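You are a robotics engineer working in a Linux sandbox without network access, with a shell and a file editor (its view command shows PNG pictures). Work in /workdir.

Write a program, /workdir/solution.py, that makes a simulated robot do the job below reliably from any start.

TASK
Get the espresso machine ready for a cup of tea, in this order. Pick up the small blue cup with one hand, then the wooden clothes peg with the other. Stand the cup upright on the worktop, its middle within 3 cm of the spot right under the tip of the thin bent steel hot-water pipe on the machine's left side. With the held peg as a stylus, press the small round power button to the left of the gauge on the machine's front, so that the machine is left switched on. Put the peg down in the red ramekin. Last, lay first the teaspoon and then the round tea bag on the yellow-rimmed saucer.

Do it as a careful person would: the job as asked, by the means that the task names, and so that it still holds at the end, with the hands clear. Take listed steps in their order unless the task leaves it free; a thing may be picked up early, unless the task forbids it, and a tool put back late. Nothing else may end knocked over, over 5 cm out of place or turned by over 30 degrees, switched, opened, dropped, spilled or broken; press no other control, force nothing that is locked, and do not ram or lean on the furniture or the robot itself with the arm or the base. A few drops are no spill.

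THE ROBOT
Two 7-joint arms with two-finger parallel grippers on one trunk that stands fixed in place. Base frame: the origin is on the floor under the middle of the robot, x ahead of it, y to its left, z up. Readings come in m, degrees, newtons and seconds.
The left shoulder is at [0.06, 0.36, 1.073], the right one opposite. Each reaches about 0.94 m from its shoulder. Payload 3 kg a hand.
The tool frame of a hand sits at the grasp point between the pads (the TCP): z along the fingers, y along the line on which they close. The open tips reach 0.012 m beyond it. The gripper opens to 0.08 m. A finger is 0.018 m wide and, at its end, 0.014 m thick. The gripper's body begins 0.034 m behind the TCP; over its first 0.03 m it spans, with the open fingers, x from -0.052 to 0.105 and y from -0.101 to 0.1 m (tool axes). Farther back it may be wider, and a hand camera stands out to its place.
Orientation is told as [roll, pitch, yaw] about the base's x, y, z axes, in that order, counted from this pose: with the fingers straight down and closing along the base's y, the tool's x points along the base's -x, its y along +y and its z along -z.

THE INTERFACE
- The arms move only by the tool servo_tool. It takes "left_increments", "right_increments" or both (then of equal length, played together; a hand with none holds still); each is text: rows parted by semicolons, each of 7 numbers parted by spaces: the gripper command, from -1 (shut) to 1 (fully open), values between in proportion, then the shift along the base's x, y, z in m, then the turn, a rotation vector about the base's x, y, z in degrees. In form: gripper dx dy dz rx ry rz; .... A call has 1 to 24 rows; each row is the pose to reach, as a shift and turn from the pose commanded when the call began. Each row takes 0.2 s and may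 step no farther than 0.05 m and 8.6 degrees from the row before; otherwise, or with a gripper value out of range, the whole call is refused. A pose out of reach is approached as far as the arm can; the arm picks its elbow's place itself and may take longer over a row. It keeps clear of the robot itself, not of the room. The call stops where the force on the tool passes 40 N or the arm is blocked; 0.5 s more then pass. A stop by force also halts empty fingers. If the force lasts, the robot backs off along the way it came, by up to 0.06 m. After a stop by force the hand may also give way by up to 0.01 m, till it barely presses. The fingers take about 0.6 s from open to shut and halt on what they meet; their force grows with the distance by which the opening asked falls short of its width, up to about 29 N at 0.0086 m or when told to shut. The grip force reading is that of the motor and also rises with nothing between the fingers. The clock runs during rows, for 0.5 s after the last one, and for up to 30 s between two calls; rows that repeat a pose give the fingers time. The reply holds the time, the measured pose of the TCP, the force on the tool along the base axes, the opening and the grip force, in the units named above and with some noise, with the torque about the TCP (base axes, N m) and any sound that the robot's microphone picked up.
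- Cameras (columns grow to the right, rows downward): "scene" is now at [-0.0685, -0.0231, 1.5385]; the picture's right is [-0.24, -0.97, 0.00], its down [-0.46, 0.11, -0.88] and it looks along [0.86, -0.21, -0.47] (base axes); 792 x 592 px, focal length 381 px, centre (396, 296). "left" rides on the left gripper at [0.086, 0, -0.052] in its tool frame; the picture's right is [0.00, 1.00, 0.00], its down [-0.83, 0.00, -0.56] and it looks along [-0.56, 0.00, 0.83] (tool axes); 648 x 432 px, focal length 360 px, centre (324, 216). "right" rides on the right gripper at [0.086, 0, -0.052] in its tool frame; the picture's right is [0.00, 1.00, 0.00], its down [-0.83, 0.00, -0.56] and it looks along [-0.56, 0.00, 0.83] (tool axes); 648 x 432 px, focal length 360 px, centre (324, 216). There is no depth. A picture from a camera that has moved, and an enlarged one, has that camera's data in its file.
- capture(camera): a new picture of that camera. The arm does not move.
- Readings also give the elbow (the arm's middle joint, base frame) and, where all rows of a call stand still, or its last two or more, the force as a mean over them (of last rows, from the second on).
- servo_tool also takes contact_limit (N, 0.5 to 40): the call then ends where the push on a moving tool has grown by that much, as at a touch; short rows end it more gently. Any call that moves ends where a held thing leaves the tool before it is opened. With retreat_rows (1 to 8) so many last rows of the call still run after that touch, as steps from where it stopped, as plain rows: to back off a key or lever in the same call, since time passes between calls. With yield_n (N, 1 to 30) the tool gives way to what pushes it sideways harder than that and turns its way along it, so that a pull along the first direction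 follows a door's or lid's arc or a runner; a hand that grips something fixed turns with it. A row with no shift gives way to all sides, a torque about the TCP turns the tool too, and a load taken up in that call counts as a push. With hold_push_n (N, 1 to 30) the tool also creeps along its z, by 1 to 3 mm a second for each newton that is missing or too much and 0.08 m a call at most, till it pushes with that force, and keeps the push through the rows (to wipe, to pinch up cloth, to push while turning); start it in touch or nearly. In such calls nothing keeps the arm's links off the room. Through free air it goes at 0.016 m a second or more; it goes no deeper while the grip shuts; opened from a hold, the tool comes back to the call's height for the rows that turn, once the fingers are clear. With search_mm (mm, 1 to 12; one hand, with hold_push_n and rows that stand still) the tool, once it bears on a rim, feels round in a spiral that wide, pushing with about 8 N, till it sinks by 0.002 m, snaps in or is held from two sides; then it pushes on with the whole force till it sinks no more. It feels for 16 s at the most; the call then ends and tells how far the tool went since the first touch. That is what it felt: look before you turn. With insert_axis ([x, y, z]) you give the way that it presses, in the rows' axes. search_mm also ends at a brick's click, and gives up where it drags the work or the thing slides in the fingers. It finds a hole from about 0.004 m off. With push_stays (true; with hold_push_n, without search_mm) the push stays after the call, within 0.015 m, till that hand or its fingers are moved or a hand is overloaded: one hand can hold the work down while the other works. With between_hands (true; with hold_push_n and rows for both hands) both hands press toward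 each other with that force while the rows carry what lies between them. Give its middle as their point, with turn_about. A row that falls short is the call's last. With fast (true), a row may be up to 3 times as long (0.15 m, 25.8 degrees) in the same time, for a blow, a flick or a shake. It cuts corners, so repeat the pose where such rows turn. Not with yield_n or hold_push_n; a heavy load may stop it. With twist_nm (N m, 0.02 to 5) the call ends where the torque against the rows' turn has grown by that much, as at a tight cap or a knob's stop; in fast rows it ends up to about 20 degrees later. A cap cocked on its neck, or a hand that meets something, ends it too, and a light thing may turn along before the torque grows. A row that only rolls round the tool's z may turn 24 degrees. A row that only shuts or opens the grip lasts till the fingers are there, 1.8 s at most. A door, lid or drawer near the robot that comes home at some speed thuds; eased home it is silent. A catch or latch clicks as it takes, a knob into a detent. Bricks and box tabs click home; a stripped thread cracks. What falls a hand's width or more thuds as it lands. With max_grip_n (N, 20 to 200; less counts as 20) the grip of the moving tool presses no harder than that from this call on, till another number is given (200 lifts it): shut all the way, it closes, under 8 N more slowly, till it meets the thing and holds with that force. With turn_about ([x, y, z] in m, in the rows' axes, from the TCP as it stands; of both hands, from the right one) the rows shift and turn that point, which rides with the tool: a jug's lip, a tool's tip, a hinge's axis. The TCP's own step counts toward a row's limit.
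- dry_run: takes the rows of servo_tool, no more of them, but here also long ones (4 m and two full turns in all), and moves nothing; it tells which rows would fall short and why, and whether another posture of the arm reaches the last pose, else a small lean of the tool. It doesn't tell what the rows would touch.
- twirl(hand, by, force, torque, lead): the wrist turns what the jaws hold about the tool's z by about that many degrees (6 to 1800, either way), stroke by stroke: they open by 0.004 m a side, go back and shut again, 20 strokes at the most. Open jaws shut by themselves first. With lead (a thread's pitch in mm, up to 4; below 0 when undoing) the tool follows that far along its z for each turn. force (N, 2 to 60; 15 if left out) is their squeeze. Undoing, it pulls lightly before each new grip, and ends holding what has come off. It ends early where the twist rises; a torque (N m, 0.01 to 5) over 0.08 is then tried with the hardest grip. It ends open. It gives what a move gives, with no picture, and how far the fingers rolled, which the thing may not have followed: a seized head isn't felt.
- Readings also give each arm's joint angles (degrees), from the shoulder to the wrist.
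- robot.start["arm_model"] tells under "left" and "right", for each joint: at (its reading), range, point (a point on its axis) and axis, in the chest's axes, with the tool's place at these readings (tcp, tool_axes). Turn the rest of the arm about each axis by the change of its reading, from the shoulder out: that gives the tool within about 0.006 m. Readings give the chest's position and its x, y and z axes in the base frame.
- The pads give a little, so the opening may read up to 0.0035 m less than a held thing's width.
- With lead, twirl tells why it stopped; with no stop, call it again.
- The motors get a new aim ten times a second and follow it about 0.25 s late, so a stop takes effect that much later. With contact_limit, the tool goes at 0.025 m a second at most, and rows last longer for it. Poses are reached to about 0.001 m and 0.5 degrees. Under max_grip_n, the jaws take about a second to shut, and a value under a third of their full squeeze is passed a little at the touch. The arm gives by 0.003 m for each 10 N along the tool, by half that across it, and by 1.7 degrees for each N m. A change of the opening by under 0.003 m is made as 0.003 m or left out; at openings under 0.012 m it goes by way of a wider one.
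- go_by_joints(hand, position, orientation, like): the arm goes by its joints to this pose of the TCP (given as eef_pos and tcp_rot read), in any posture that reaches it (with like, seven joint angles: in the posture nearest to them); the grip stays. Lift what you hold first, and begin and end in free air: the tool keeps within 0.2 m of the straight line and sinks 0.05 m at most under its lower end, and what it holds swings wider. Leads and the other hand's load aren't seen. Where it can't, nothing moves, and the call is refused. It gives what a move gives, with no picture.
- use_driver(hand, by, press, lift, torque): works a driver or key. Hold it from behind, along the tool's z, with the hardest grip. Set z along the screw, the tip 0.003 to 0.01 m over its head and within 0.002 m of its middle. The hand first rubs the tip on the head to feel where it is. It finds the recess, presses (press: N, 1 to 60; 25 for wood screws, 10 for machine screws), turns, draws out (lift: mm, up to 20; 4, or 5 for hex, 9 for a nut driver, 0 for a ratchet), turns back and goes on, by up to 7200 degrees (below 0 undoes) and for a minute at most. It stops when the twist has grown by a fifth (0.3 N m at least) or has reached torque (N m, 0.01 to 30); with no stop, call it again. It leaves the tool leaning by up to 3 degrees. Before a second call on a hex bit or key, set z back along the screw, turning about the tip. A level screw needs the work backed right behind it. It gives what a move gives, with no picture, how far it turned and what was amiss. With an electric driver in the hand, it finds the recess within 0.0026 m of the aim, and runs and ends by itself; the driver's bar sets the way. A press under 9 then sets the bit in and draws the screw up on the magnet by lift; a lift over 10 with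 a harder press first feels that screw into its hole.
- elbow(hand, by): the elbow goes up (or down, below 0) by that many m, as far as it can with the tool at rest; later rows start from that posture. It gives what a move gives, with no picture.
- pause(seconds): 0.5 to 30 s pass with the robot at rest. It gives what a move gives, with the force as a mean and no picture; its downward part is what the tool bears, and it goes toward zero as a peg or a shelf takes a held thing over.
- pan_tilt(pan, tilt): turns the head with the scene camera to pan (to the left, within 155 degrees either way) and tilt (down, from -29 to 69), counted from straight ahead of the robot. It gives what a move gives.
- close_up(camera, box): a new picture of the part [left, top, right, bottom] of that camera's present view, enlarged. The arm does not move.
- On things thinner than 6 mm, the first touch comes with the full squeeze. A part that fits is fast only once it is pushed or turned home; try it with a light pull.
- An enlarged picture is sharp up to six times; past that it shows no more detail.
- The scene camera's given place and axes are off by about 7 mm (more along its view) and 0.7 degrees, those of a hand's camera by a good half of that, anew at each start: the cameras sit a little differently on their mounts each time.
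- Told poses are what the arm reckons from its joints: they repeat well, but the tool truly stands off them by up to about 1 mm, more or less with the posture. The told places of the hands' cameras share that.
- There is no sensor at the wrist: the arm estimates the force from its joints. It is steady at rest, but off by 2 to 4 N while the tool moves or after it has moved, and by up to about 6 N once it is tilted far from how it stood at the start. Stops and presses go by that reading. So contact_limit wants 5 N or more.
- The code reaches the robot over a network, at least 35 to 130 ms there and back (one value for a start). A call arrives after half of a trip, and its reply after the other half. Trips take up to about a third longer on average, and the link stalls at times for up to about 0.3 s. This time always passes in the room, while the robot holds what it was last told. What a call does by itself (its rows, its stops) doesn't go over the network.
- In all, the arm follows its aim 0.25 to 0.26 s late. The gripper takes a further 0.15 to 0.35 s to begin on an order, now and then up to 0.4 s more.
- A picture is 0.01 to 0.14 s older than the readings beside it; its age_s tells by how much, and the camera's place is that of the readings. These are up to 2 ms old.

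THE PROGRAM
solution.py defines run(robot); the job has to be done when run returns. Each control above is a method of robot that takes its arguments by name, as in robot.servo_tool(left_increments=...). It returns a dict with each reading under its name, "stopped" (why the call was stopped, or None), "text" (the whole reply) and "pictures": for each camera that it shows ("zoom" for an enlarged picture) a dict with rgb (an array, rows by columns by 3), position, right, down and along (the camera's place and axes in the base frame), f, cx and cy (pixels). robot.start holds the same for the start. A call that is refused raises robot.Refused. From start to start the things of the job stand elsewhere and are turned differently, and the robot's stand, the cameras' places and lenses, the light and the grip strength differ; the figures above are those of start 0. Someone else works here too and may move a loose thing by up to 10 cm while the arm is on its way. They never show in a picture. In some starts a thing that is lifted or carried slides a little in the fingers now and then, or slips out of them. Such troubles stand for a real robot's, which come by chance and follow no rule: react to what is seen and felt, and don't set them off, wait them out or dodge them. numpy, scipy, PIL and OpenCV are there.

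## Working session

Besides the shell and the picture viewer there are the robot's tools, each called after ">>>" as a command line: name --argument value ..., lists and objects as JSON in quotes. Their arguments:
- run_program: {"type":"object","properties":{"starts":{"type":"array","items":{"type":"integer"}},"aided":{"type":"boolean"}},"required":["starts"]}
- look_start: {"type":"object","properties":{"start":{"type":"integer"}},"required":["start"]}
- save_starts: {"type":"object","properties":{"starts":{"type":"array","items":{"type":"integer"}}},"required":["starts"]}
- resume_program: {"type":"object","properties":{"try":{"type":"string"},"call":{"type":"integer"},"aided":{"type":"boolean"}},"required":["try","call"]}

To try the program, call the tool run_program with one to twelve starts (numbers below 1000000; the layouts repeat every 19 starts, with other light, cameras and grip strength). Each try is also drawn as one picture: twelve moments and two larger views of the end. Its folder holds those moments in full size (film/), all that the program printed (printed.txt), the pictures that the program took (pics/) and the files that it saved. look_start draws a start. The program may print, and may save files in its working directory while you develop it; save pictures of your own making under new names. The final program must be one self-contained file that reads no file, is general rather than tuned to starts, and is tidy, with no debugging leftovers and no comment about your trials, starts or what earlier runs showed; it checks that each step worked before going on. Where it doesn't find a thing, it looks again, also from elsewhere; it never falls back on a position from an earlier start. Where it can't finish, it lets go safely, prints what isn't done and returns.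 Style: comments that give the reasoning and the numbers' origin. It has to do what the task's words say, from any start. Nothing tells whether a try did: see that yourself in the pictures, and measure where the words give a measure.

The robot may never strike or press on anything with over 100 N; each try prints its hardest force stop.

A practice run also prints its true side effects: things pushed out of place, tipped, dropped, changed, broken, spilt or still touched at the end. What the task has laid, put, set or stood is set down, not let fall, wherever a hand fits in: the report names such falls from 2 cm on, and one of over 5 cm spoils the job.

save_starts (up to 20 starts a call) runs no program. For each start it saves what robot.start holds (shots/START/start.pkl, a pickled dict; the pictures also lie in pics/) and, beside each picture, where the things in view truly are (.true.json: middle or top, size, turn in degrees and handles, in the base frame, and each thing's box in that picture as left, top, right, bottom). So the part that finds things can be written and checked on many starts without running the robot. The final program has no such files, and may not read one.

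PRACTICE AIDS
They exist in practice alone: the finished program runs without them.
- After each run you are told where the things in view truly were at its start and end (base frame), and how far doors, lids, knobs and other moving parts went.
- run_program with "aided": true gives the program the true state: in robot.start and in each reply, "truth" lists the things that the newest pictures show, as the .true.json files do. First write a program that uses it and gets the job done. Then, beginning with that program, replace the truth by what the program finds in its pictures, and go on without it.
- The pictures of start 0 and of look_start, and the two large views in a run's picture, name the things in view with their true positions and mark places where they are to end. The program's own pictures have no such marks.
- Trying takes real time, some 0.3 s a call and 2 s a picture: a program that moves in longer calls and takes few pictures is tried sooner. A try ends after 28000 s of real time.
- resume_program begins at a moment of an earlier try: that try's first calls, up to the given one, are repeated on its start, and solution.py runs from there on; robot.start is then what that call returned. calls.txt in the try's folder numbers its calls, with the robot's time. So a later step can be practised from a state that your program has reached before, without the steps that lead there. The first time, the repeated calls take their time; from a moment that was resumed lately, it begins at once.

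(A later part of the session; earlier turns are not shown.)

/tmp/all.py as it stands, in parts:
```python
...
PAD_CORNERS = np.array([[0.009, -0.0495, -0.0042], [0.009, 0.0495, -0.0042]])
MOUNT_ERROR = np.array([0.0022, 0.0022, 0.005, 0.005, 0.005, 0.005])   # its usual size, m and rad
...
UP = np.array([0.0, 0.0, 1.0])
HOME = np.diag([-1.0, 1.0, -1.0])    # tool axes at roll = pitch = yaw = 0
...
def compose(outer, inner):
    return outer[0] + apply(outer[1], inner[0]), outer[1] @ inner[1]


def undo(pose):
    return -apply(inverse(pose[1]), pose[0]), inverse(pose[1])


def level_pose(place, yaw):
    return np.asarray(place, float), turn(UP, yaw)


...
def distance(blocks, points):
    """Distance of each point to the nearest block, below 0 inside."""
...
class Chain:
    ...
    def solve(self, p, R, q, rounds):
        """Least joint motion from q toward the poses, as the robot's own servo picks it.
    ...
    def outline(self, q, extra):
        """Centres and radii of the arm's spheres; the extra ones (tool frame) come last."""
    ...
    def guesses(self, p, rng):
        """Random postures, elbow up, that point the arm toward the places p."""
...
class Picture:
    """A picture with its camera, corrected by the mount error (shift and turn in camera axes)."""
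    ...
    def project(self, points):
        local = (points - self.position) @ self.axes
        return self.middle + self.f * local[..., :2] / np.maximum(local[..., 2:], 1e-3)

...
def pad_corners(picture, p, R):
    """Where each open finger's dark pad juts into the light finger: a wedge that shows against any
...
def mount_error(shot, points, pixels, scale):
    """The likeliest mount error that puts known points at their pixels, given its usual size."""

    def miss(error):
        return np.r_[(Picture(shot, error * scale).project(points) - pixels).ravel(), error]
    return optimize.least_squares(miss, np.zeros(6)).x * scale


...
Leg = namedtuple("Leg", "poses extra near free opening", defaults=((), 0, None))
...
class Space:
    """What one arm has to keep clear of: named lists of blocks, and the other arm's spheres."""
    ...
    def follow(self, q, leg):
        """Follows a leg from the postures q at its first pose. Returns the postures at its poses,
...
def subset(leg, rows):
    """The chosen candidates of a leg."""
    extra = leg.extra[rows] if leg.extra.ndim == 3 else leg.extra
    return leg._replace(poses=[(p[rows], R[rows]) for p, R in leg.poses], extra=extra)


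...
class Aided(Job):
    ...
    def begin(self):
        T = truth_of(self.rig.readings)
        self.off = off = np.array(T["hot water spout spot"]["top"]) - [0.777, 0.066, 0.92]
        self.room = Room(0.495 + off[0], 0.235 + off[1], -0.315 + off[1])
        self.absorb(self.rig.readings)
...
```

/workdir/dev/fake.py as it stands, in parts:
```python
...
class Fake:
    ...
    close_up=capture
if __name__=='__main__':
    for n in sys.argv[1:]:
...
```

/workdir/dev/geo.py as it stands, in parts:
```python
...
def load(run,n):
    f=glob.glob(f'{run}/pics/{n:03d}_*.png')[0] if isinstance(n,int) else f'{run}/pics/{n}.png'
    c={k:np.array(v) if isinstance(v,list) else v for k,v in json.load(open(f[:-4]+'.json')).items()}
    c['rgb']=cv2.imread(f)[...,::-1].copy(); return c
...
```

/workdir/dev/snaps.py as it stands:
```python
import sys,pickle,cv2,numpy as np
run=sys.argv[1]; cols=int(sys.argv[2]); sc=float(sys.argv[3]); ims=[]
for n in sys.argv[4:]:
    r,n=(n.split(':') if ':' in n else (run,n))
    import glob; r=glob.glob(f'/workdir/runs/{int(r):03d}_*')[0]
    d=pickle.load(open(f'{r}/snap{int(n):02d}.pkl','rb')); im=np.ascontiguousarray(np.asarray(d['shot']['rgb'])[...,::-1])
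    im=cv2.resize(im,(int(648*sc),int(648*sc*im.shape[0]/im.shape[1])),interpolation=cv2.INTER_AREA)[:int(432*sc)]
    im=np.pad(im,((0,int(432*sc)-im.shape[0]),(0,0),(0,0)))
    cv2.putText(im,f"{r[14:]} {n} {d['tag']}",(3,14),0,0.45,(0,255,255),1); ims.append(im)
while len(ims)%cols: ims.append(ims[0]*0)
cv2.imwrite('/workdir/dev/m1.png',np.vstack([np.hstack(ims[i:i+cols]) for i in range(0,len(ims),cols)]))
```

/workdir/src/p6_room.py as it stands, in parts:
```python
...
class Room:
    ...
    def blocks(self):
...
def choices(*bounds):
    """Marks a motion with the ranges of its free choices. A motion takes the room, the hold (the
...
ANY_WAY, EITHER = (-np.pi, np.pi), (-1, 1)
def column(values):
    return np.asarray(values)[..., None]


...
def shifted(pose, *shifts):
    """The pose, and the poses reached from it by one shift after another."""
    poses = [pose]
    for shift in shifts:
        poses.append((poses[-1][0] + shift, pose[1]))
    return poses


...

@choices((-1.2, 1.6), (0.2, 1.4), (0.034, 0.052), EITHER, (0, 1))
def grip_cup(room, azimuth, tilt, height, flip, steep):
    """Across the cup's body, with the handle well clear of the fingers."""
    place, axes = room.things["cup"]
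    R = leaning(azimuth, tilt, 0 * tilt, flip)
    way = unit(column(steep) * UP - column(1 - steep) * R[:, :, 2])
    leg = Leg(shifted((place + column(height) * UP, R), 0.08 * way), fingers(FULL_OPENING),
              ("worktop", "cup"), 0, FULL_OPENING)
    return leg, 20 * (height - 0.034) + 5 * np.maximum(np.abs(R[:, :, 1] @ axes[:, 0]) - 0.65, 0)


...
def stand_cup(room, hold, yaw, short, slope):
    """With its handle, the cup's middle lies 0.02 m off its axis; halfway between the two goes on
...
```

View /workdir/dev/m1.png

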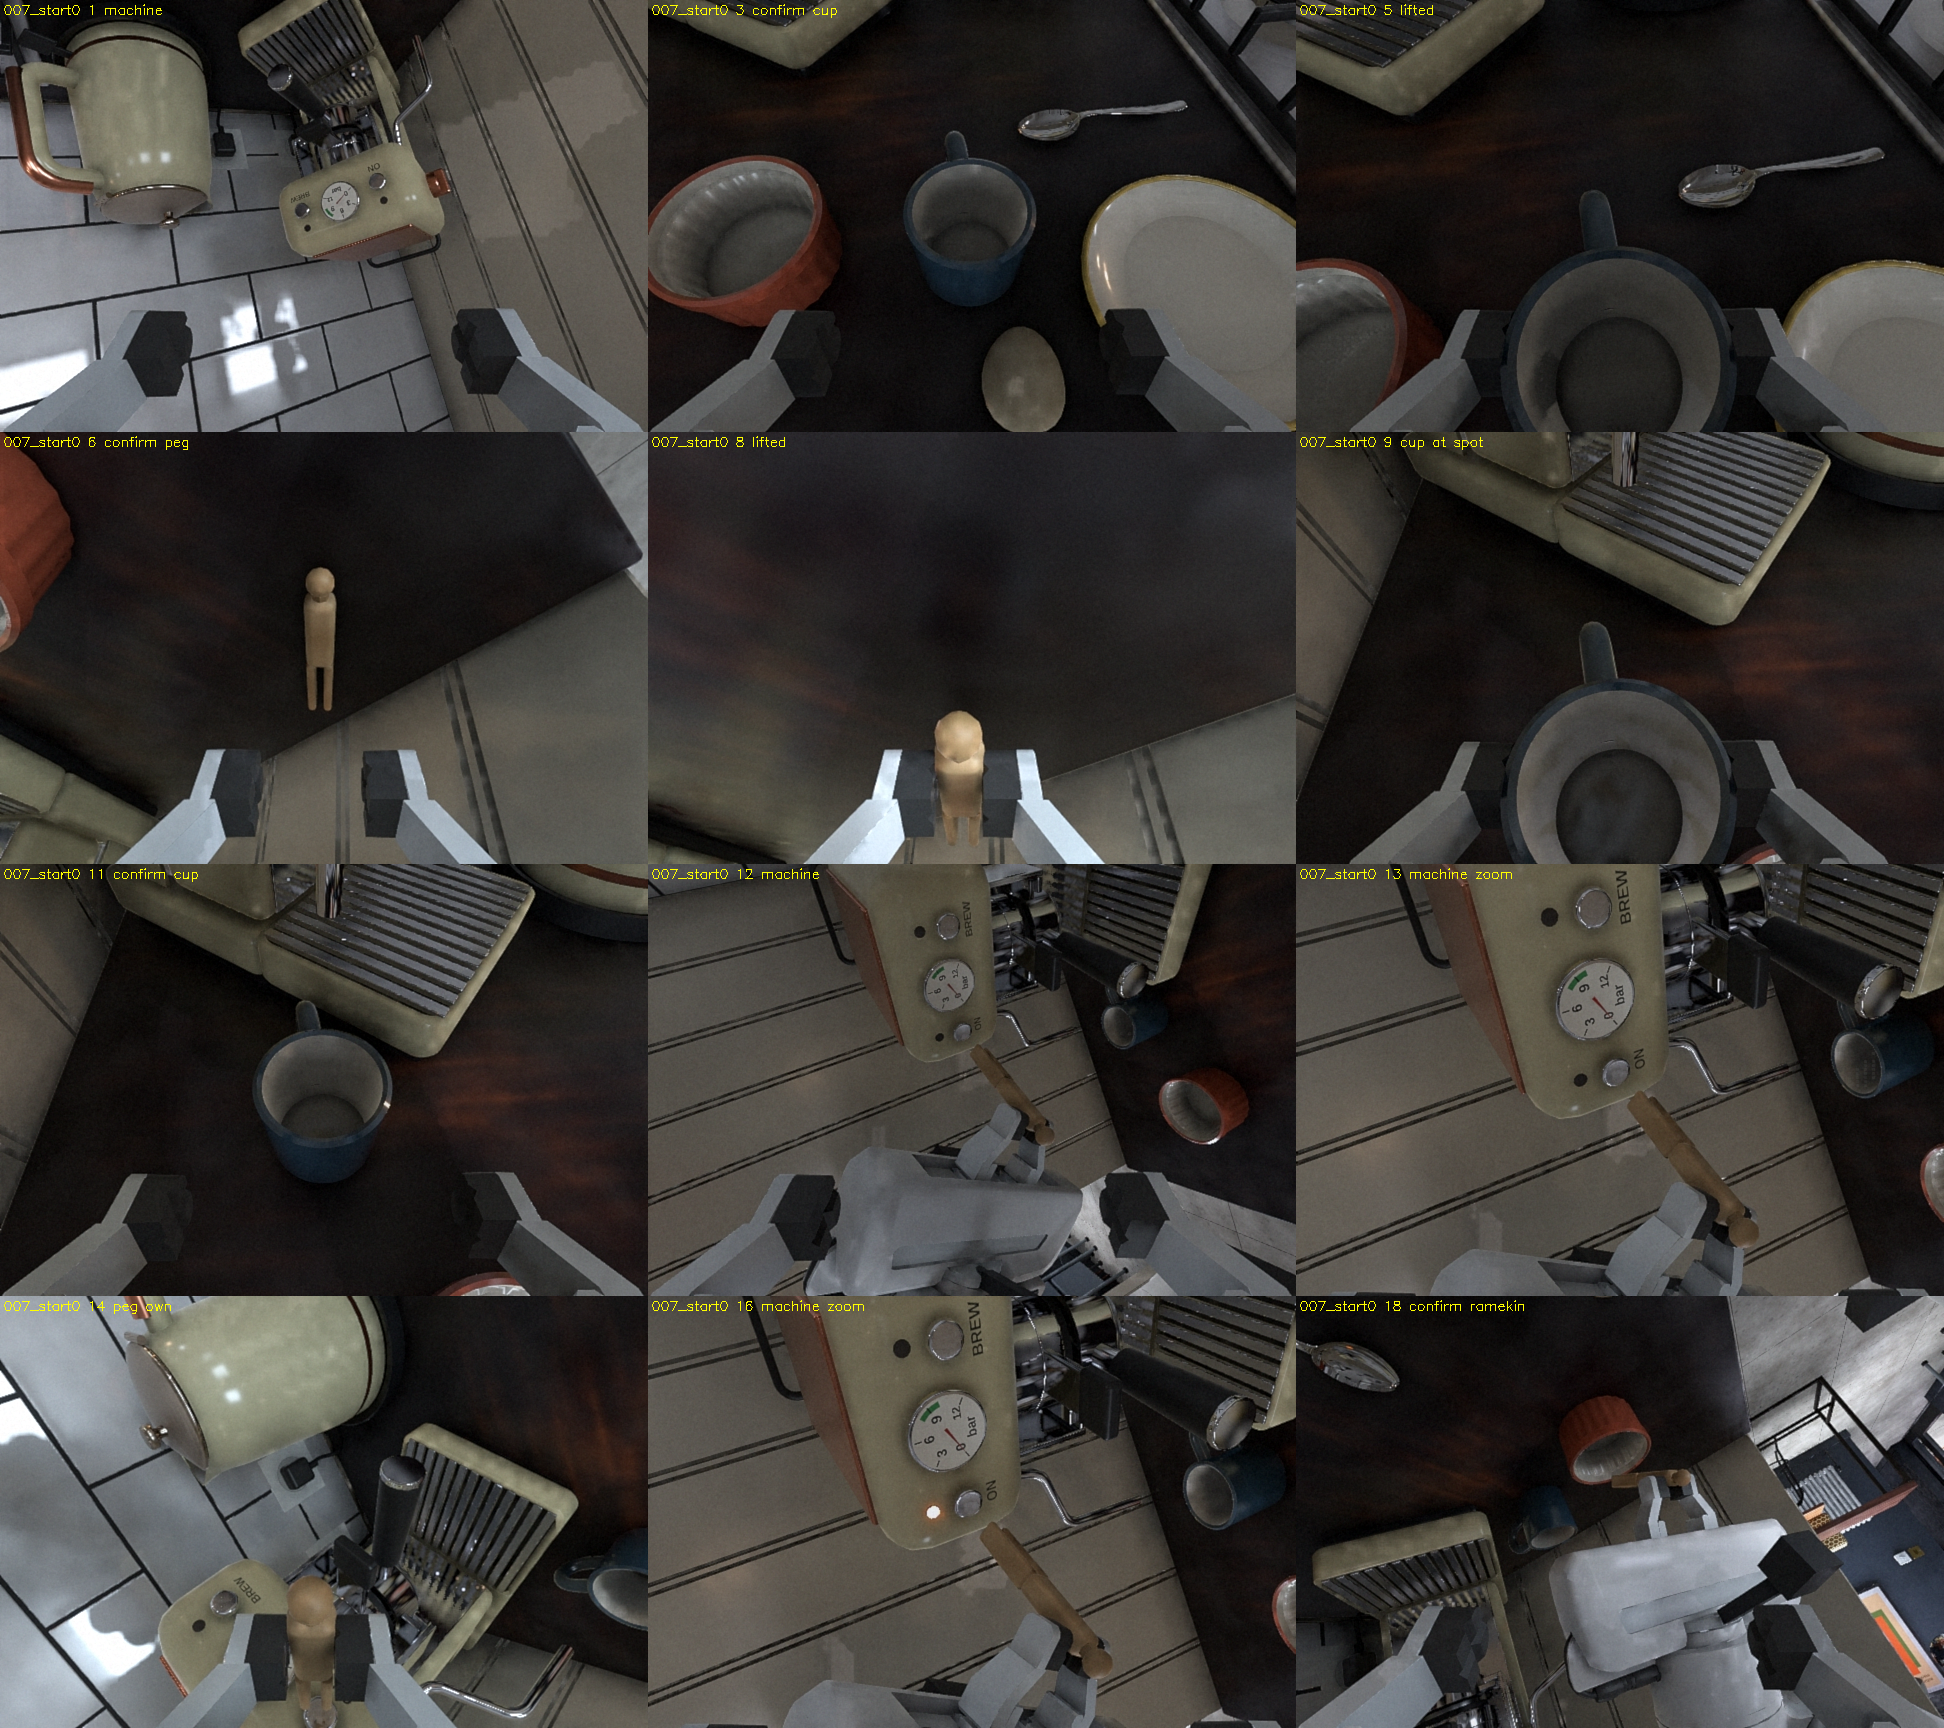

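```bash
cd /workdir; python3 dev/snaps.py 7 3 1 21 22 24 25 26 27 28 29 30 32 33 34
```

```text
(no output)
```

View /workdir/dev/m1.png

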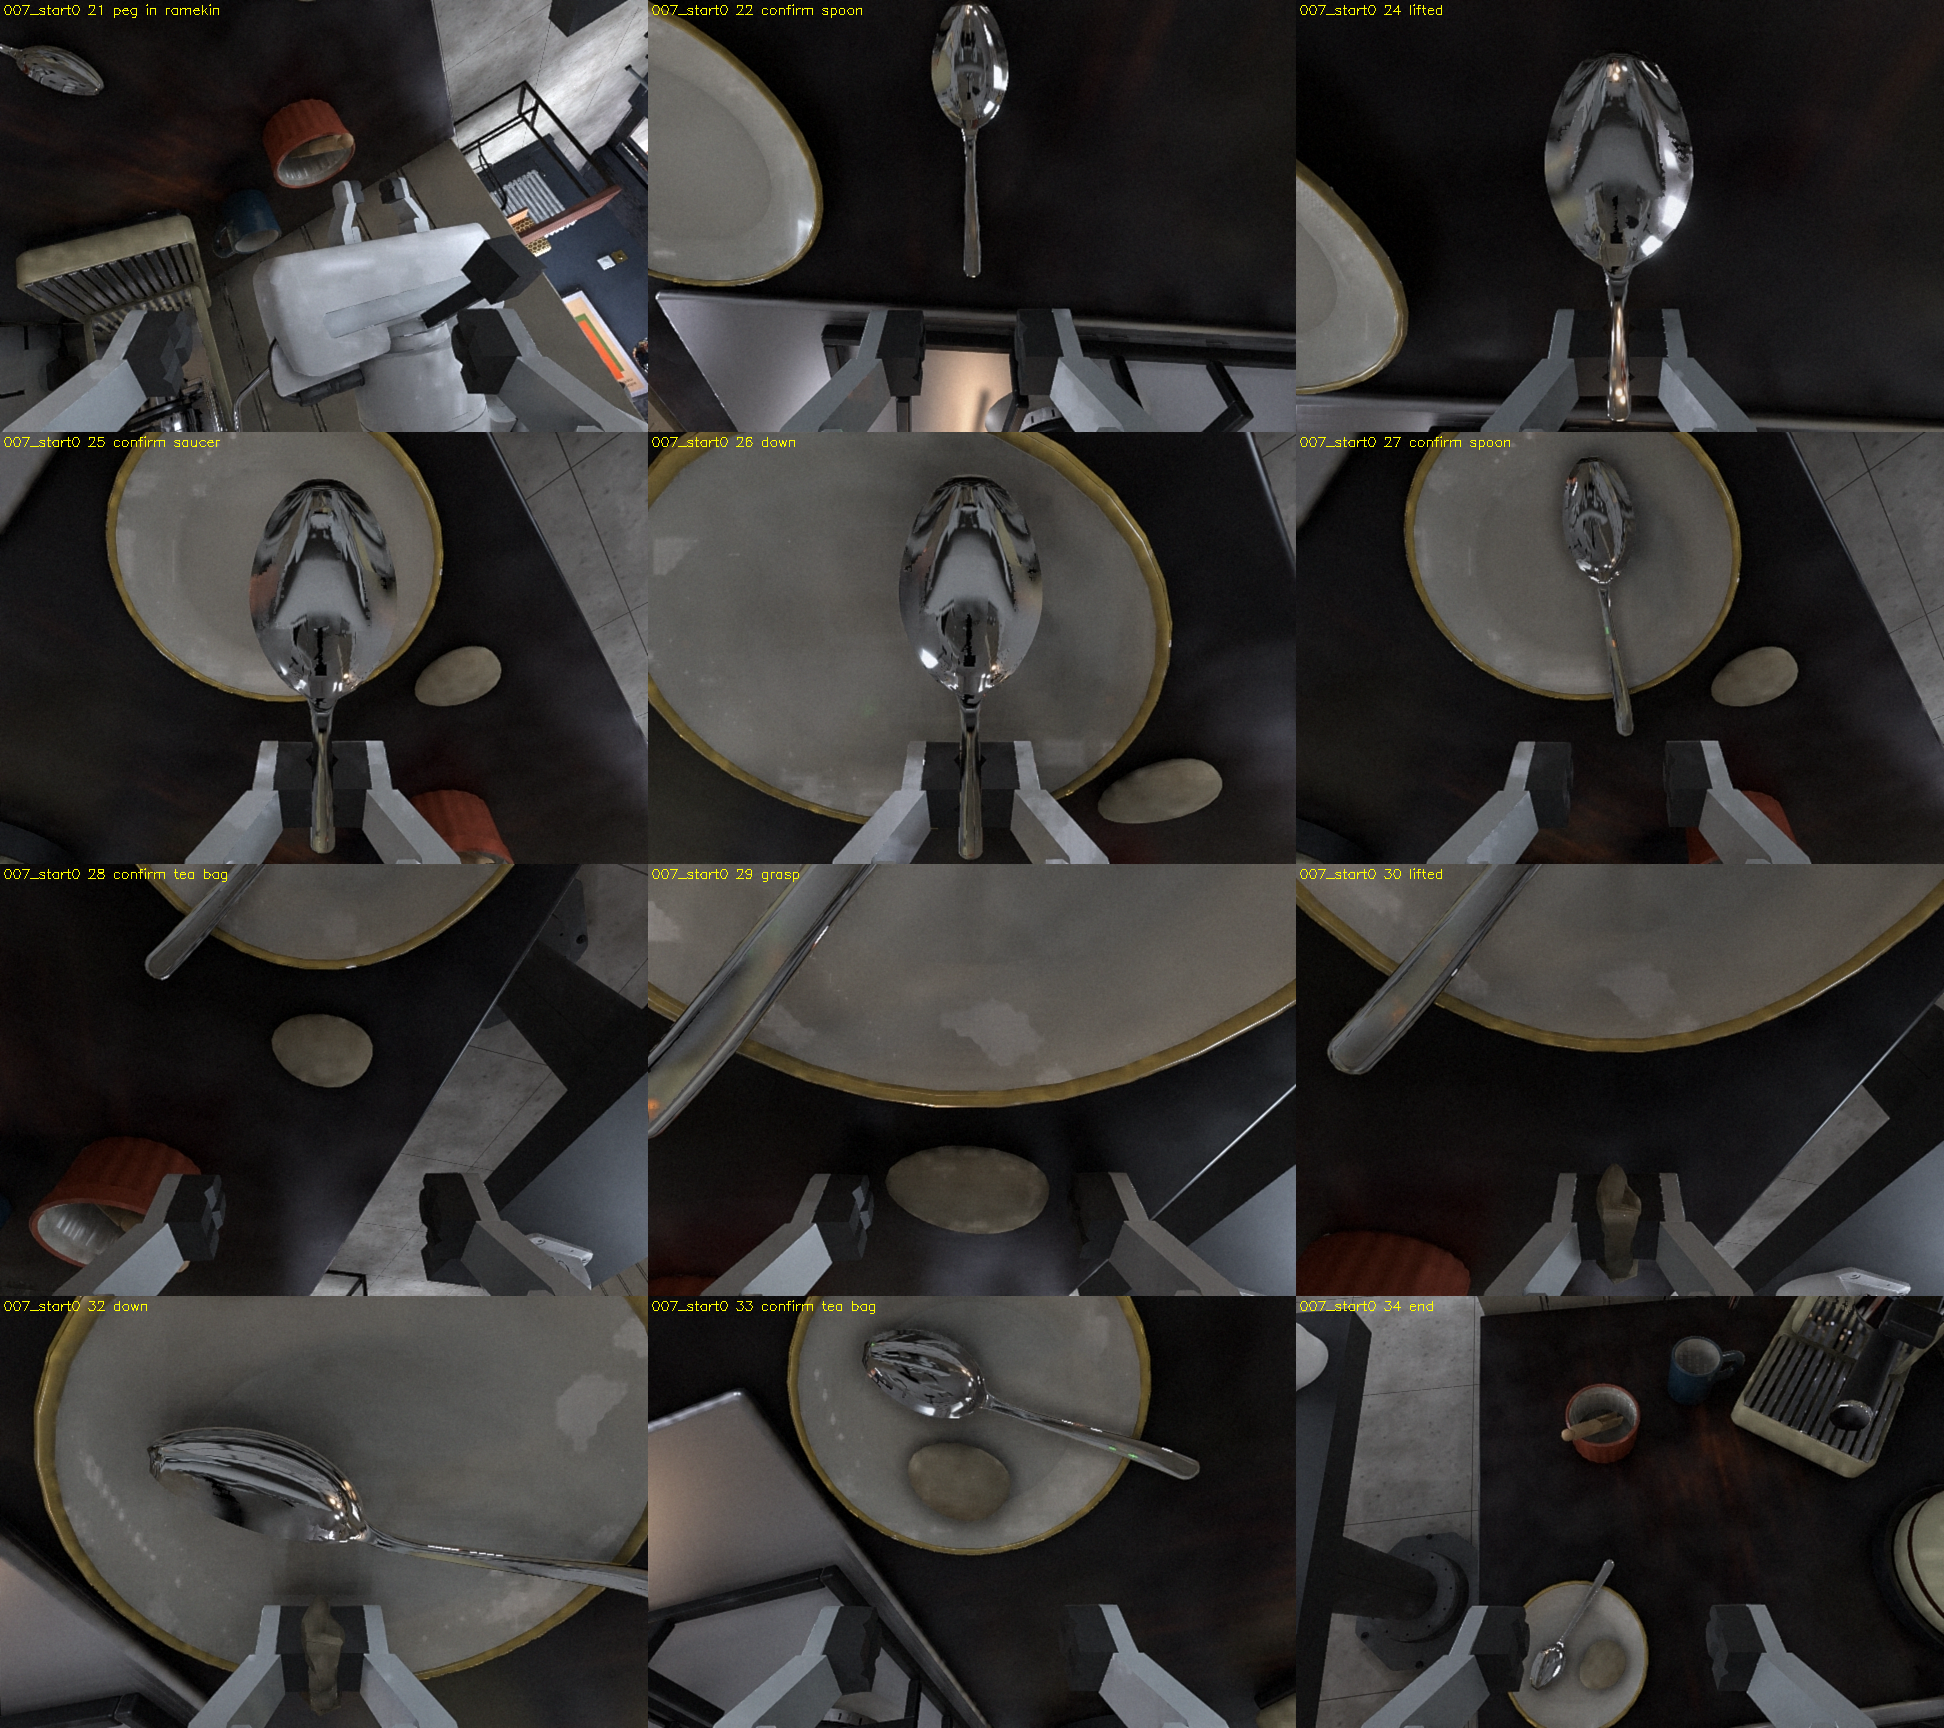

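```bash
cd /workdir; python3 - <<'E'
p='/workdir/src/p6_room.py'; s=open(p).read()
s=s.replace("leg = Leg(shifted((place + column(height) * UP, R), 0.08 * way)","leg = Leg(shifted((place + column(height) * UP - 0.005 * R[:, :, 2], R), 0.08 * way)")
s=s.replace("@choices((-1.2, 1.6), (0.2, 1.4), (0.034, 0.052), EITHER, (0, 1))","@choices((-1.2, 1.6), (0.2, 1.4), (0.03, 0.05), EITHER, (0, 1))")
open(p,'w').write(s)
E
cat > dev/an1.py <<'E'
from fake import *
def setup(n):
    f=Fake(n); j=Aided(f); j.begin(); j.room.machine=level_pose(np.array([0.8575,-0.05,1.203])+j.off,np.radians(-38)); return f,j
def probe(j,arm,leg,n_iter=25):
    ch=arm.chain; sp=Space(ch,j.room.blocks())
    q,off=ch.solve(*leg.poses[0],ch.guesses(leg.poses[0][0],j.rng),n_iter); rows=np.flatnonzero(off<0.001)
    g=np.full(len(q),-1.0)
    if len(rows):
        P,gap,fr,miss=sp.follow(q[rows],subset(leg,rows)); g[rows]=np.where((fr>np.radians(2))&(miss<0.0007),gap,-0.5)
    return g,q
def blame(j,arm,leg,q,i):
    ch=arm.chain; l=subset(leg,[i]); out=[]
    P=Space(ch,j.room.blocks()).follow(q[[i]],l)[0][0]
    for k,qq in enumerate(P):
        c,r=ch.outline(qq[None],l.extra)
        for name,b in j.room.blocks().items():
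            for bi,bb in enumerate(b):
                d=(distance([bb],c)-r)[0]
                if name in l.near: d=2*d[:len(d)-l.free]
                if d.min()<0.006: out.append(f'{k}:{name}{bi}/s{d.argmin()}={1000*d.min():.0f}')
    return ' '.join(out)
if __name__=='__main__':
  for n in map(int,sys.argv[1:]):
    f,j=setup(n); print('=====',n)
    for flip in (1,-1):
        for tilt in (0.3,0.45,0.6,0.75,0.85,1.0,1.15,1.3):
            N=1500; c=j.rng.uniform(*np.array(grip_cup.bounds).T,(N,5)); c[:,1]=tilt; c[:,3]=flip
            leg,cost=grip_cup(j.room,*c.T); g,q=probe(j,j.right,leg); i=g.argmax()
            hold=compose(undo(leg.poses[0]),j.room.things['cup'])
            c2=j.rng.uniform(*np.array(stand_cup.bounds).T,(N,3)); c2[:,0]=j.rng.uniform(-0.3,1.3,N)-c[:,0]
            cup=j.room.things.pop('cup')
            leg2,_=stand_cup(j.room,hold,*c2.T); g2,q2=probe(j,j.right,leg2); k=g2.argmax(); b2=blame(j,j.right,leg2,q2,k)
            j.room.things['cup']=cup
            print(flip,tilt,'pick %.0f n%d'%(1000*g[i],(g>0.003).sum()),c[i,[0,2]].round(3),blame(j,j.right,leg,q,i)[:60],'| place %.0f n%d'%(1000*g2[k],(g2>0.003).sum()),round(c2[k,0]+c[k,0],2),c[k,2].round(3),b2[:70])
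E
cd dev; (OMP_NUM_THREADS=1 python3 an1.py 3 15 > /tmp/a.txt &) ; OMP_NUM_THREADS=1 python3 an1.py 17 4; sleep 3; cat /tmp/a.txt
```

```text
===== 17
1 0.3 pick 4 n16 [-1.158  0.043] 0:fittings2/s52=4 0:cup1/s53=4 | place -14 n0 0.13 0.04 0:machine5/s44=-13 0:machine6/s49=-13 1:machine5/s44=-13 1:machine6/s4
1 0.45 pick 5 n9 [-1.164  0.032] 0:fittings2/s52=5 0:cup0/s29=5 0:cup1/s53=5 | place -16 n0 0.89 0.045 0:machine0/s67=3 0:machine2/s38=6 0:machine5/s44=-16 0:machine6/s49=-1
1 0.6 pick 5 n21 [-1.158  0.047] 0:fittings2/s52=5 0:cup1/s53=6 | place -7 n0 0.89 0.037 0:machine0/s52=1 0:machine5/s43=-4 0:ramekin0/s45=4 1:machine5/s43=-7
1 0.75 pick 6 n7 [-1.162  0.049] 0:fittings2/s52=6 | place 2 n0 0.93 0.043 0:machine5/s43=2 1:machine5/s43=2 2:machine5/s66=5
1 0.85 pick 5 n5 [-1.134  0.048] 0:fittings2/s52=5 | place 8 n22 0.24 0.049 
1 1.0 pick -24 n0 [-0.879  0.049] 0:worktop0/s45=-24 0:fittings2/s52=-5 0:spoon0/s45=4 0:sauce | place -23 n0 0.18 0.05 0:worktop0/s45=-23
1 1.15 pick -54 n0 [-1.123  0.05 ] 0:worktop0/s45=-54 0:fittings2/s52=5 0:spoon0/s45=-3 | place -54 n0 -0.18 0.05 0:worktop0/s45=-54 0:machine0/s67=4 1:worktop0/s45=-24
1 1.3 pick -84 n0 [1.552 0.05 ] 0:worktop0/s45=-84 0:fittings2/s45=-56 0:cup1/s52=-27 1:work | place -84 n0 0.8 0.05 0:worktop0/s45=-84 0:machine0/s67=3 0:ramekin0/s16=-7 1:worktop0/s45=-
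-1 0.3 pick 4 n20 [-1.157  0.039] 0:fittings2/s53=4 0:cup1/s52=4 | place -8 n0 0.56 0.043 0:machine5/s47=-7 0:machine6/s47=-4 1:machine5/s47=-7 1:machine6/s47=-
-1 0.45 pick 5 n29 [-1.161  0.05 ] 0:fittings2/s53=5 0:cup1/s52=5 | place -10 n0 0.8 0.035 0:machine0/s67=3 0:machine5/s46=-10 1:machine5/s46=-10 2:machine5/s57=
-1 0.6 pick 5 n31 [-1.165  0.05 ] 0:fittings2/s53=6 0:cup1/s52=5 | place -14 n0 0.97 0.038 0:machine0/s67=3 0:machine5/s46=-6 1:machine5/s46=-6 1:machine6/s45=3 
-1 0.75 pick 6 n34 [-1.164  0.04 ] 0:fittings2/s53=6 0:cup1/s52=6 | place -16 n0 0.14 0.037 0:machine5/s45=-16 1:machine5/s45=-16 1:machine6/s45=-8
-1 0.85 pick 6 n32 [-1.165  0.042]  | place -18 n0 0.54 0.047 0:machine5/s45=-18 0:machine6/s45=-5 1:machine5/s45=-18 1:machine6/s45
-1 1.0 pick 6 n29 [-1.166  0.042]  | place -1 n0 0.85 0.05 0:machine0/s53=5 0:machine5/s45=-1 0:machine6/s45=4 1:machine5/s45=-1 
-1 1.15 pick 4 n2 [-1.176  0.05 ] 0:spoon0/s43=4 | place 13 n166 -0.19 0.048 
-1 1.3 pick -7 n0 [-1.161  0.05 ] 0:spoon0/s43=-7 0:ramekin0/s16=-5 | place 10 n13 0.18 0.049 
===== 4
1 0.3 pick 13 n891 [-0.708  0.041]  | place -1000 n0 0.68 0.031 0:worktop0/s50=-152 0:peg0/s38=-29 1:worktop0/s50=-264 1:fittings0/s37
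1 0.45 pick 13 n591 [0.853 0.043]  | place -17 n0 0.35 0.034 0:machine5/s44=-13 1:machine5/s43=-17
1 0.6 pick 13 n378 [-0.132  0.045]  | place -7 n0 0.89 0.037 0:machine0/s52=1 0:machine5/s43=-4 1:machine5/s43=-7
1 0.75 pick 6 n27 [-0.206  0.049] 0:ramekin0/s45=6 | place 3 n0 0.78 0.037 0:machine0/s52=4 0:machine5/s43=5 1:machine5/s43=3
1 0.85 pick -3 n0 [-0.262  0.044] 0:worktop0/s45=-1 0:tea bag0/s45=-3 0:ramekin0/s45=-1 | place 9 n38 0.86 0.05 
1 1.0 pick -23 n0 [-0.374  0.05 ] 0:worktop0/s45=-23 0:tea bag0/s45=4 0:ramekin0/s45=-12 | place -23 n0 -0.12 0.05 0:worktop0/s45=-23 0:peg0/s45=-7 0:ramekin0/s12=-6 1:peg0/s45=-2
1 1.15 pick -54 n0 [0.767 0.05 ] 0:worktop0/s45=-54 0:saucer0/s45=-44 | place -54 n0 -0.18 0.05 0:worktop0/s45=-54 0:machine0/s67=4 0:peg0/s45=-23 0:ramekin0/s11=-40 
1 1.3 pick -84 n0 [1.552 0.05 ] 0:worktop0/s45=-84 0:fittings2/s15=-1 0:saucer0/s45=-17 0:cu | place -84 n0 0.8 0.05 0:worktop0/s45=-84 0:machine0/s67=3 1:worktop0/s45=-54
-1 0.3 pick 13 n593 [-0.585  0.035]  | place -1000 n0 0.17 0.042 0:worktop0/s50=-134 0:machine0/s45=-0 1:worktop0/s50=-91 2:machine5/s3
-1 0.45 pick 13 n598 [-0.324  0.037]  | place -18 n0 0.4 0.033 0:machine5/s46=-16 1:machine5/s46=-16 2:machine5/s66=-3 2:machine6/s45
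-1 0.6 pick 13 n528 [-0.9    0.049]  | place -15 n0 0.83 0.043 0:machine0/s67=4 0:machine5/s46=-10 1:machine5/s46=-10 1:machine6/s45=
-1 0.75 pick 13 n595 [-0.149  0.042]  | place -16 n0 0.14 0.037 0:machine5/s45=-16 0:ramekin0/s11=6 1:machine5/s45=-16 1:machine6/s45=
-1 0.85 pick 13 n450 [-0.167  0.046]  | place -18 n0 -0.14 0.034 0:machine5/s45=-18 0:ramekin0/s11=-5 1:machine5/s45=-18 1:machine6/s45
-1 1.0 pick 10 n108 [0.272 0.05 ]  | place -1 n0 0.85 0.05 0:machine0/s53=5 0:machine5/s45=-1 0:machine6/s45=4 1:machine5/s45=-1 
-1 1.15 pick 3 n2 [0.445 0.05 ] 0:ramekin0/s17=3 | place 8 n17 1.02 0.047 
-1 1.3 pick -6 n0 [0.468 0.048] 0:tea bag0/s49=5 0:saucer0/s44=-4 0:ramekin0/s17=-6 | place 3 n0 1.27 0.05 0:machine0/s24=3
===== 3
1 0.3 pick 13 n808 [0.92  0.045]  | place -1000 n0 0.68 0.031 0:worktop0/s50=-124 0:peg0/s44=4 1:worktop0/s50=-311 1:ramekin0/s11=-1
1 0.45 pick 13 n635 [1.022 0.037]  | place -18 n0 0.41 0.031 0:machine5/s44=-12 1:machine5/s43=-18
1 0.6 pick 13 n436 [0.86  0.047]  | place -7 n0 0.89 0.037 0:machine0/s52=1 0:machine5/s43=-4 1:machine5/s43=-7
1 0.75 pick 13 n373 [0.976 0.045]  | place 3 n0 0.78 0.037 0:machine0/s52=4 0:machine5/s43=5 1:machine5/s43=3
1 0.85 pick 10 n85 [-0.1   0.05]  | place 9 n44 0.86 0.05 
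1 1.0 pick -23 n0 [0.197 0.05 ] 0:worktop0/s45=-23 | place -23 n0 0.18 0.05 0:worktop0/s45=-23
1 1.15 pick -54 n0 [0.252 0.05 ] 0:worktop0/s45=-54 | place -54 n0 -0.18 0.05 0:worktop0/s45=-54 0:machine0/s67=4 0:ramekin0/s11=-17 1:worktop0/s45=
1 1.3 pick -84 n0 [1.552 0.05 ] 0:worktop0/s45=-84 0:cup1/s52=-27 1:worktop0/s45=-13 | place -84 n0 0.8 0.05 0:worktop0/s45=-84 0:machine0/s67=3 1:worktop0/s45=-54
-1 0.3 pick 13 n608 [0.959 0.049]  | place -1000 n0 0.17 0.042 0:worktop0/s50=-148 0:machine0/s45=-6 0:machine3/s14=-9 1:worktop0/s50
-1 0.45 pick 13 n602 [0.634 0.049]  | place -20 n0 0.71 0.041 0:machine5/s46=-15 1:machine5/s46=-15 1:machine6/s46=6 2:machine5/s45=
-1 0.6 pick 13 n482 [0.502 0.042]  | place -15 n0 0.83 0.043 0:machine0/s67=4 0:machine5/s46=-10 1:machine5/s46=-10 1:machine6/s45=
-1 0.75 pick 13 n581 [0.954 0.046]  | place -16 n0 0.14 0.037 0:machine5/s45=-16 1:machine5/s45=-16 1:machine6/s45=-8
-1 0.85 pick 13 n476 [1.058 0.046]  | place -18 n0 0.54 0.047 0:machine5/s45=-18 0:machine6/s45=-5 1:machine5/s45=-18 1:machine6/s45
-1 1.0 pick 13 n259 [0.959 0.045]  | place -1 n0 0.85 0.05 0:machine0/s53=5 0:machine5/s45=-1 0:machine6/s45=4 1:machine5/s45=-1 
-1 1.15 pick 13 n119 [0.761 0.047]  | place 11 n125 0.61 0.04 
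-1 1.3 pick 13 n25 [0.821 0.05 ]  | place 12 n38 0.38 0.048 
===== 15
1 0.3 pick 13 n801 [0.922 0.041]  | place -1000 n0 0.68 0.031 0:worktop0/s50=-242 0:ramekin0/s45=-48 1:worktop0/s51=-8 1:machine5/s4
1 0.45 pick 13 n504 [0.653 0.04 ]  | place -16 n0 0.89 0.045 0:machine0/s67=3 0:machine2/s38=6 0:machine5/s44=-16 0:machine6/s49=-1
1 0.6 pick 13 n364 [0.86  0.047]  | place -7 n0 0.89 0.037 0:machine0/s52=1 0:machine5/s43=-4 1:machine5/s43=-7
1 0.75 pick 13 n271 [0.545 0.043]  | place 3 n0 0.78 0.037 0:machine0/s52=4 0:machine5/s43=5 1:machine5/s43=3
1 0.85 pick 10 n59 [0.199 0.05 ]  | place 9 n35 0.86 0.05 
1 1.0 pick -23 n0 [0.197 0.05 ] 0:worktop0/s45=-23 | place -23 n0 0.18 0.05 0:worktop0/s45=-23 2:ramekin0/s45=-12
1 1.15 pick -54 n0 [0.252 0.05 ] 0:worktop0/s45=-54 0:fittings4/s4=-15 0:ramekin0/s32=3 1:fit | place -54 n0 -0.18 0.05 0:worktop0/s45=-54 0:machine0/s67=4 0:peg0/s45=-13 0:ramekin0/s11=-37 
1 1.3 pick -84 n0 [1.552 0.05 ] 0:worktop0/s45=-84 0:cup1/s52=-27 1:worktop0/s45=-13 1:sauce | place -84 n0 -0.25 0.05 0:worktop0/s45=-84 0:machine0/s67=5 0:peg0/s46=-5 0:ramekin0/s11=-69 1
-1 0.3 pick 13 n699 [-0.948  0.047]  | place -1000 n0 0.17 0.042 0:worktop0/s50=-80 0:machine0/s32=-12 0:machine3/s15=-3 1:worktop0/s50
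-1 0.45 pick 13 n682 [-0.868  0.039]  | place -10 n0 0.8 0.035 0:machine0/s67=3 0:machine5/s46=-10 1:machine5/s46=-10 2:machine5/s57=
-1 0.6 pick 13 n526 [-0.906  0.044]  | place -14 n0 0.98 0.033 0:machine5/s46=-8 1:machine5/s46=-9 2:machine2/s32=3 2:machine5/s57=-7
-1 0.75 pick 13 n574 [-0.968  0.043]  | place -16 n0 0.14 0.037 0:machine5/s45=-16 0:ramekin0/s11=3 1:machine5/s45=-16 1:machine6/s45=
-1 0.85 pick 13 n406 [0.997 0.042]  | place -18 n0 0.54 0.047 0:machine5/s45=-18 0:machine6/s45=-5 1:machine5/s45=-18 1:machine6/s45
-1 1.0 pick 13 n128 [0.886 0.046]  | place -1 n0 1.04 0.043 0:machine0/s53=-0 0:machine5/s45=-1 1:machine5/s45=-1 1:machine6/s45=0
-1 1.15 pick 13 n48 [0.932 0.049]  | place 10 n55 0.66 0.047 
-1 1.3 pick 4 n1 [0.821 0.05 ] 0:tea bag0/s49=4 | place 8 n14 0.92 0.05 
```

```bash
cd /workdir/dev; cat > lib.py <<'E'
import sys,pickle,json,glob,time
src=''.join(open(f).read()+'\n\n' for f in sorted(glob.glob('/workdir/src/p*.py')))
open('/tmp/lib_all.py','w').write(src); exec(compile(src,'/tmp/lib_all.py','exec'))
np.set_printoptions(suppress=True,linewidth=200,precision=4)
def rpose(r,h): return np.array(r[h+'_eef_pos']),Rotation.from_euler('xyz',r[h+'_tcp_rot'],degrees=True).as_matrix()@HOME
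def loadpic(path):
    c={k:np.array(v) if isinstance(v,list) else v for k,v in json.load(open(path[:-4]+'.json')).items()}
    c['rgb']=cv2.imread(path)[...,::-1].copy(); return c
def startof(s): return pickle.load(open(f'/workdir/shots/{s}/start.pkl','rb'))
def truth(s):
    T={}
    for c in ['scene','left','right']:
        for t in json.load(open(f'/workdir/shots/{s}/pics/000_{c}.true.json'))['things']: T[t['name']]=t
    return T
def mounts(s):
    d=startof(s); M={}
    for h in ('left','right'):
        p,R=rpose(d,h); px,ql=pad_corners(Picture(d['pictures'][h]),p,R); M[h]=mount_error(d['pictures'][h],p+PAD_CORNERS@R.T,px,MOUNT_ERROR)
    return M
def snap(r,n): return pickle.load(open(glob.glob(f'/workdir/runs/{r:03d}_*')[0]+f'/snap{n:02d}.pkl','rb'))
def rect(P,o,eu,ev,w,h,res,grid=0.01,gamma=0.6):
    u,v=np.meshgrid(np.arange(-w,w,res),np.arange(h,-h,-res)); px=P.project(o+u[...,None]*eu+v[...,None]*ev).astype(np.float32)-0.5
    im=cv2.remap(P.rgb[...,::-1].copy(),px[...,0],px[...,1],cv2.INTER_CUBIC); im=(255*np.clip(im/255.,0,1)**gamma).astype(np.uint8)
    if grid:
      for x in np.arange(-int(w/grid),int(w/grid)+1)*grid:
        for y in np.arange(-int(h/grid),int(h/grid)+1)*grid: cv2.circle(im,(int((x+w)/res),int((h-y)/res)),2 if abs(x)+abs(y)<1e-6 else 1,(0,0,255),-1)
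    return im
E
cat > t9.py <<'E'
from lib import *
M=mounts(0)['right']
Ps=[Picture(loadpic(f'../runs/003_start0/pics/{n:03d}_right.png'),M) for n in (17,23,3)]+[Picture(snap(7,3)['shot'],M)]
rows=[]
for z in (0.925,0.955):
    rows.append(np.hstack([rect(P,np.array([0.75,-0.33,z]),np.array([0,-1,0]),np.array([1,0,0]),0.09,0.17,0.0004) for P in Ps]))
cv2.imwrite('m1.png',np.vstack(rows))
E
python3 t9.py
```

```text
(no output)
```

View /workdir/dev/m1.png

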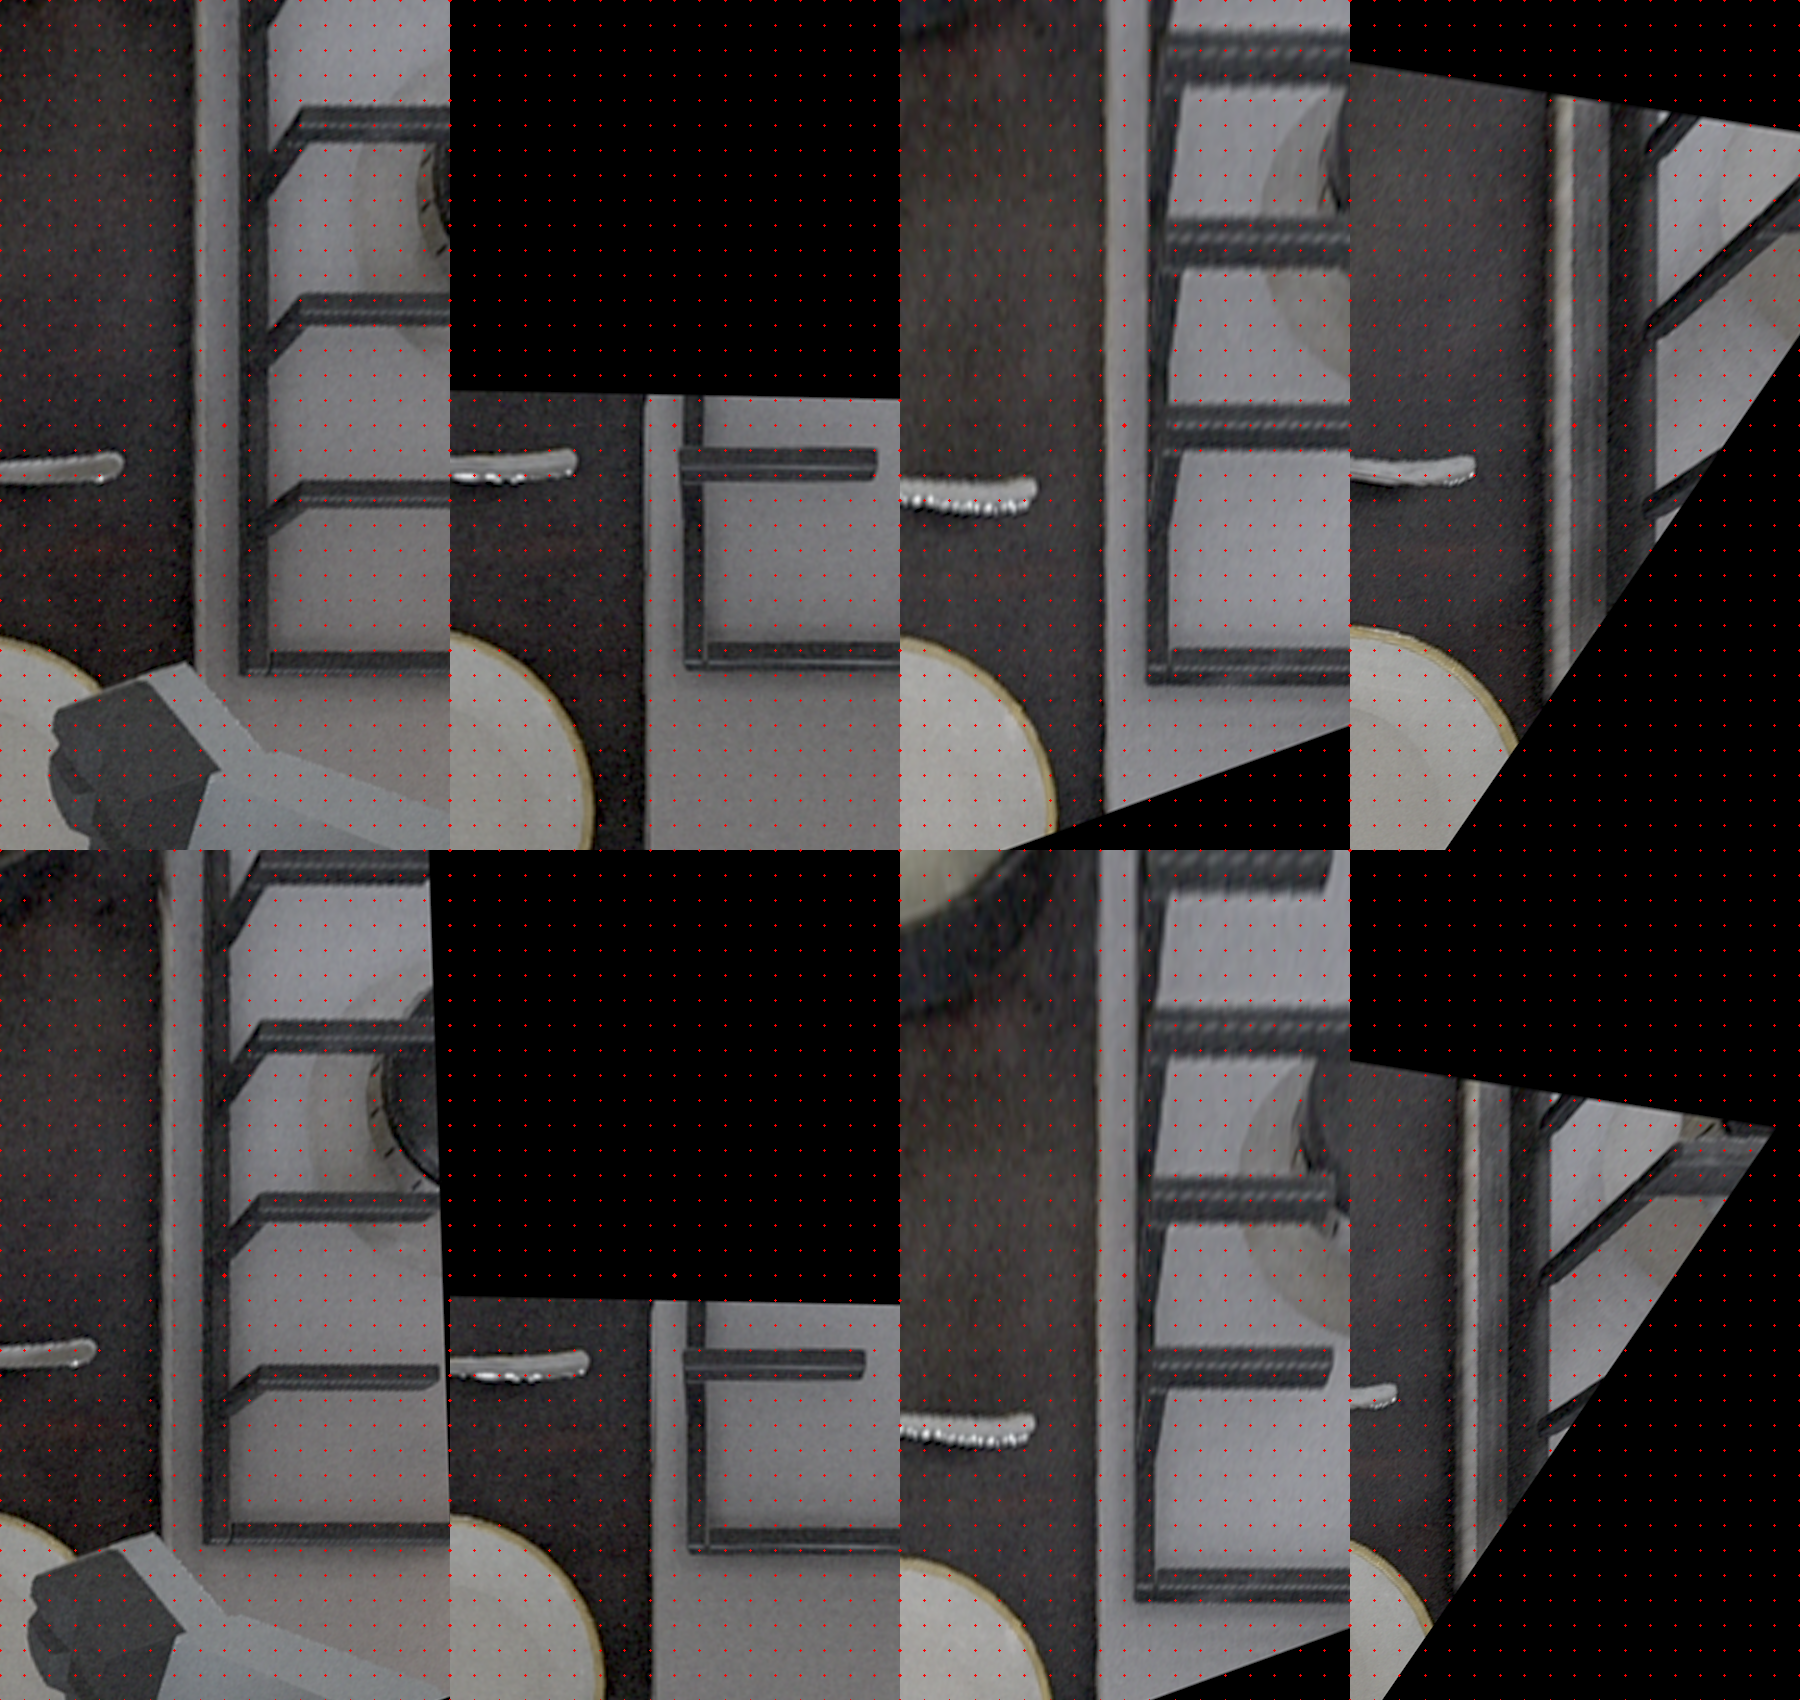

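```bash
cd /workdir/dev; cat > t9.py <<'E'
from lib import *
M=mounts(0)['right']
Ps=[Picture(loadpic(f'../runs/003_start0/pics/{n:03d}_right.png'),M) for n in (17,23,0)]+[Picture(snap(7,n)['shot'],M) for n in (3,33)]
rows=[]
for z in (0.96,0.97,0.98):
    rows.append(np.hstack([rect(P,np.array([0.75,-0.37,z]),np.array([0,-1,0]),np.array([1,0,0]),0.06,0.07,0.0004) for P in Ps]))
cv2.imwrite('m1.png',np.vstack(rows))
E
python3 t9.py
```

```text
(no output)
```

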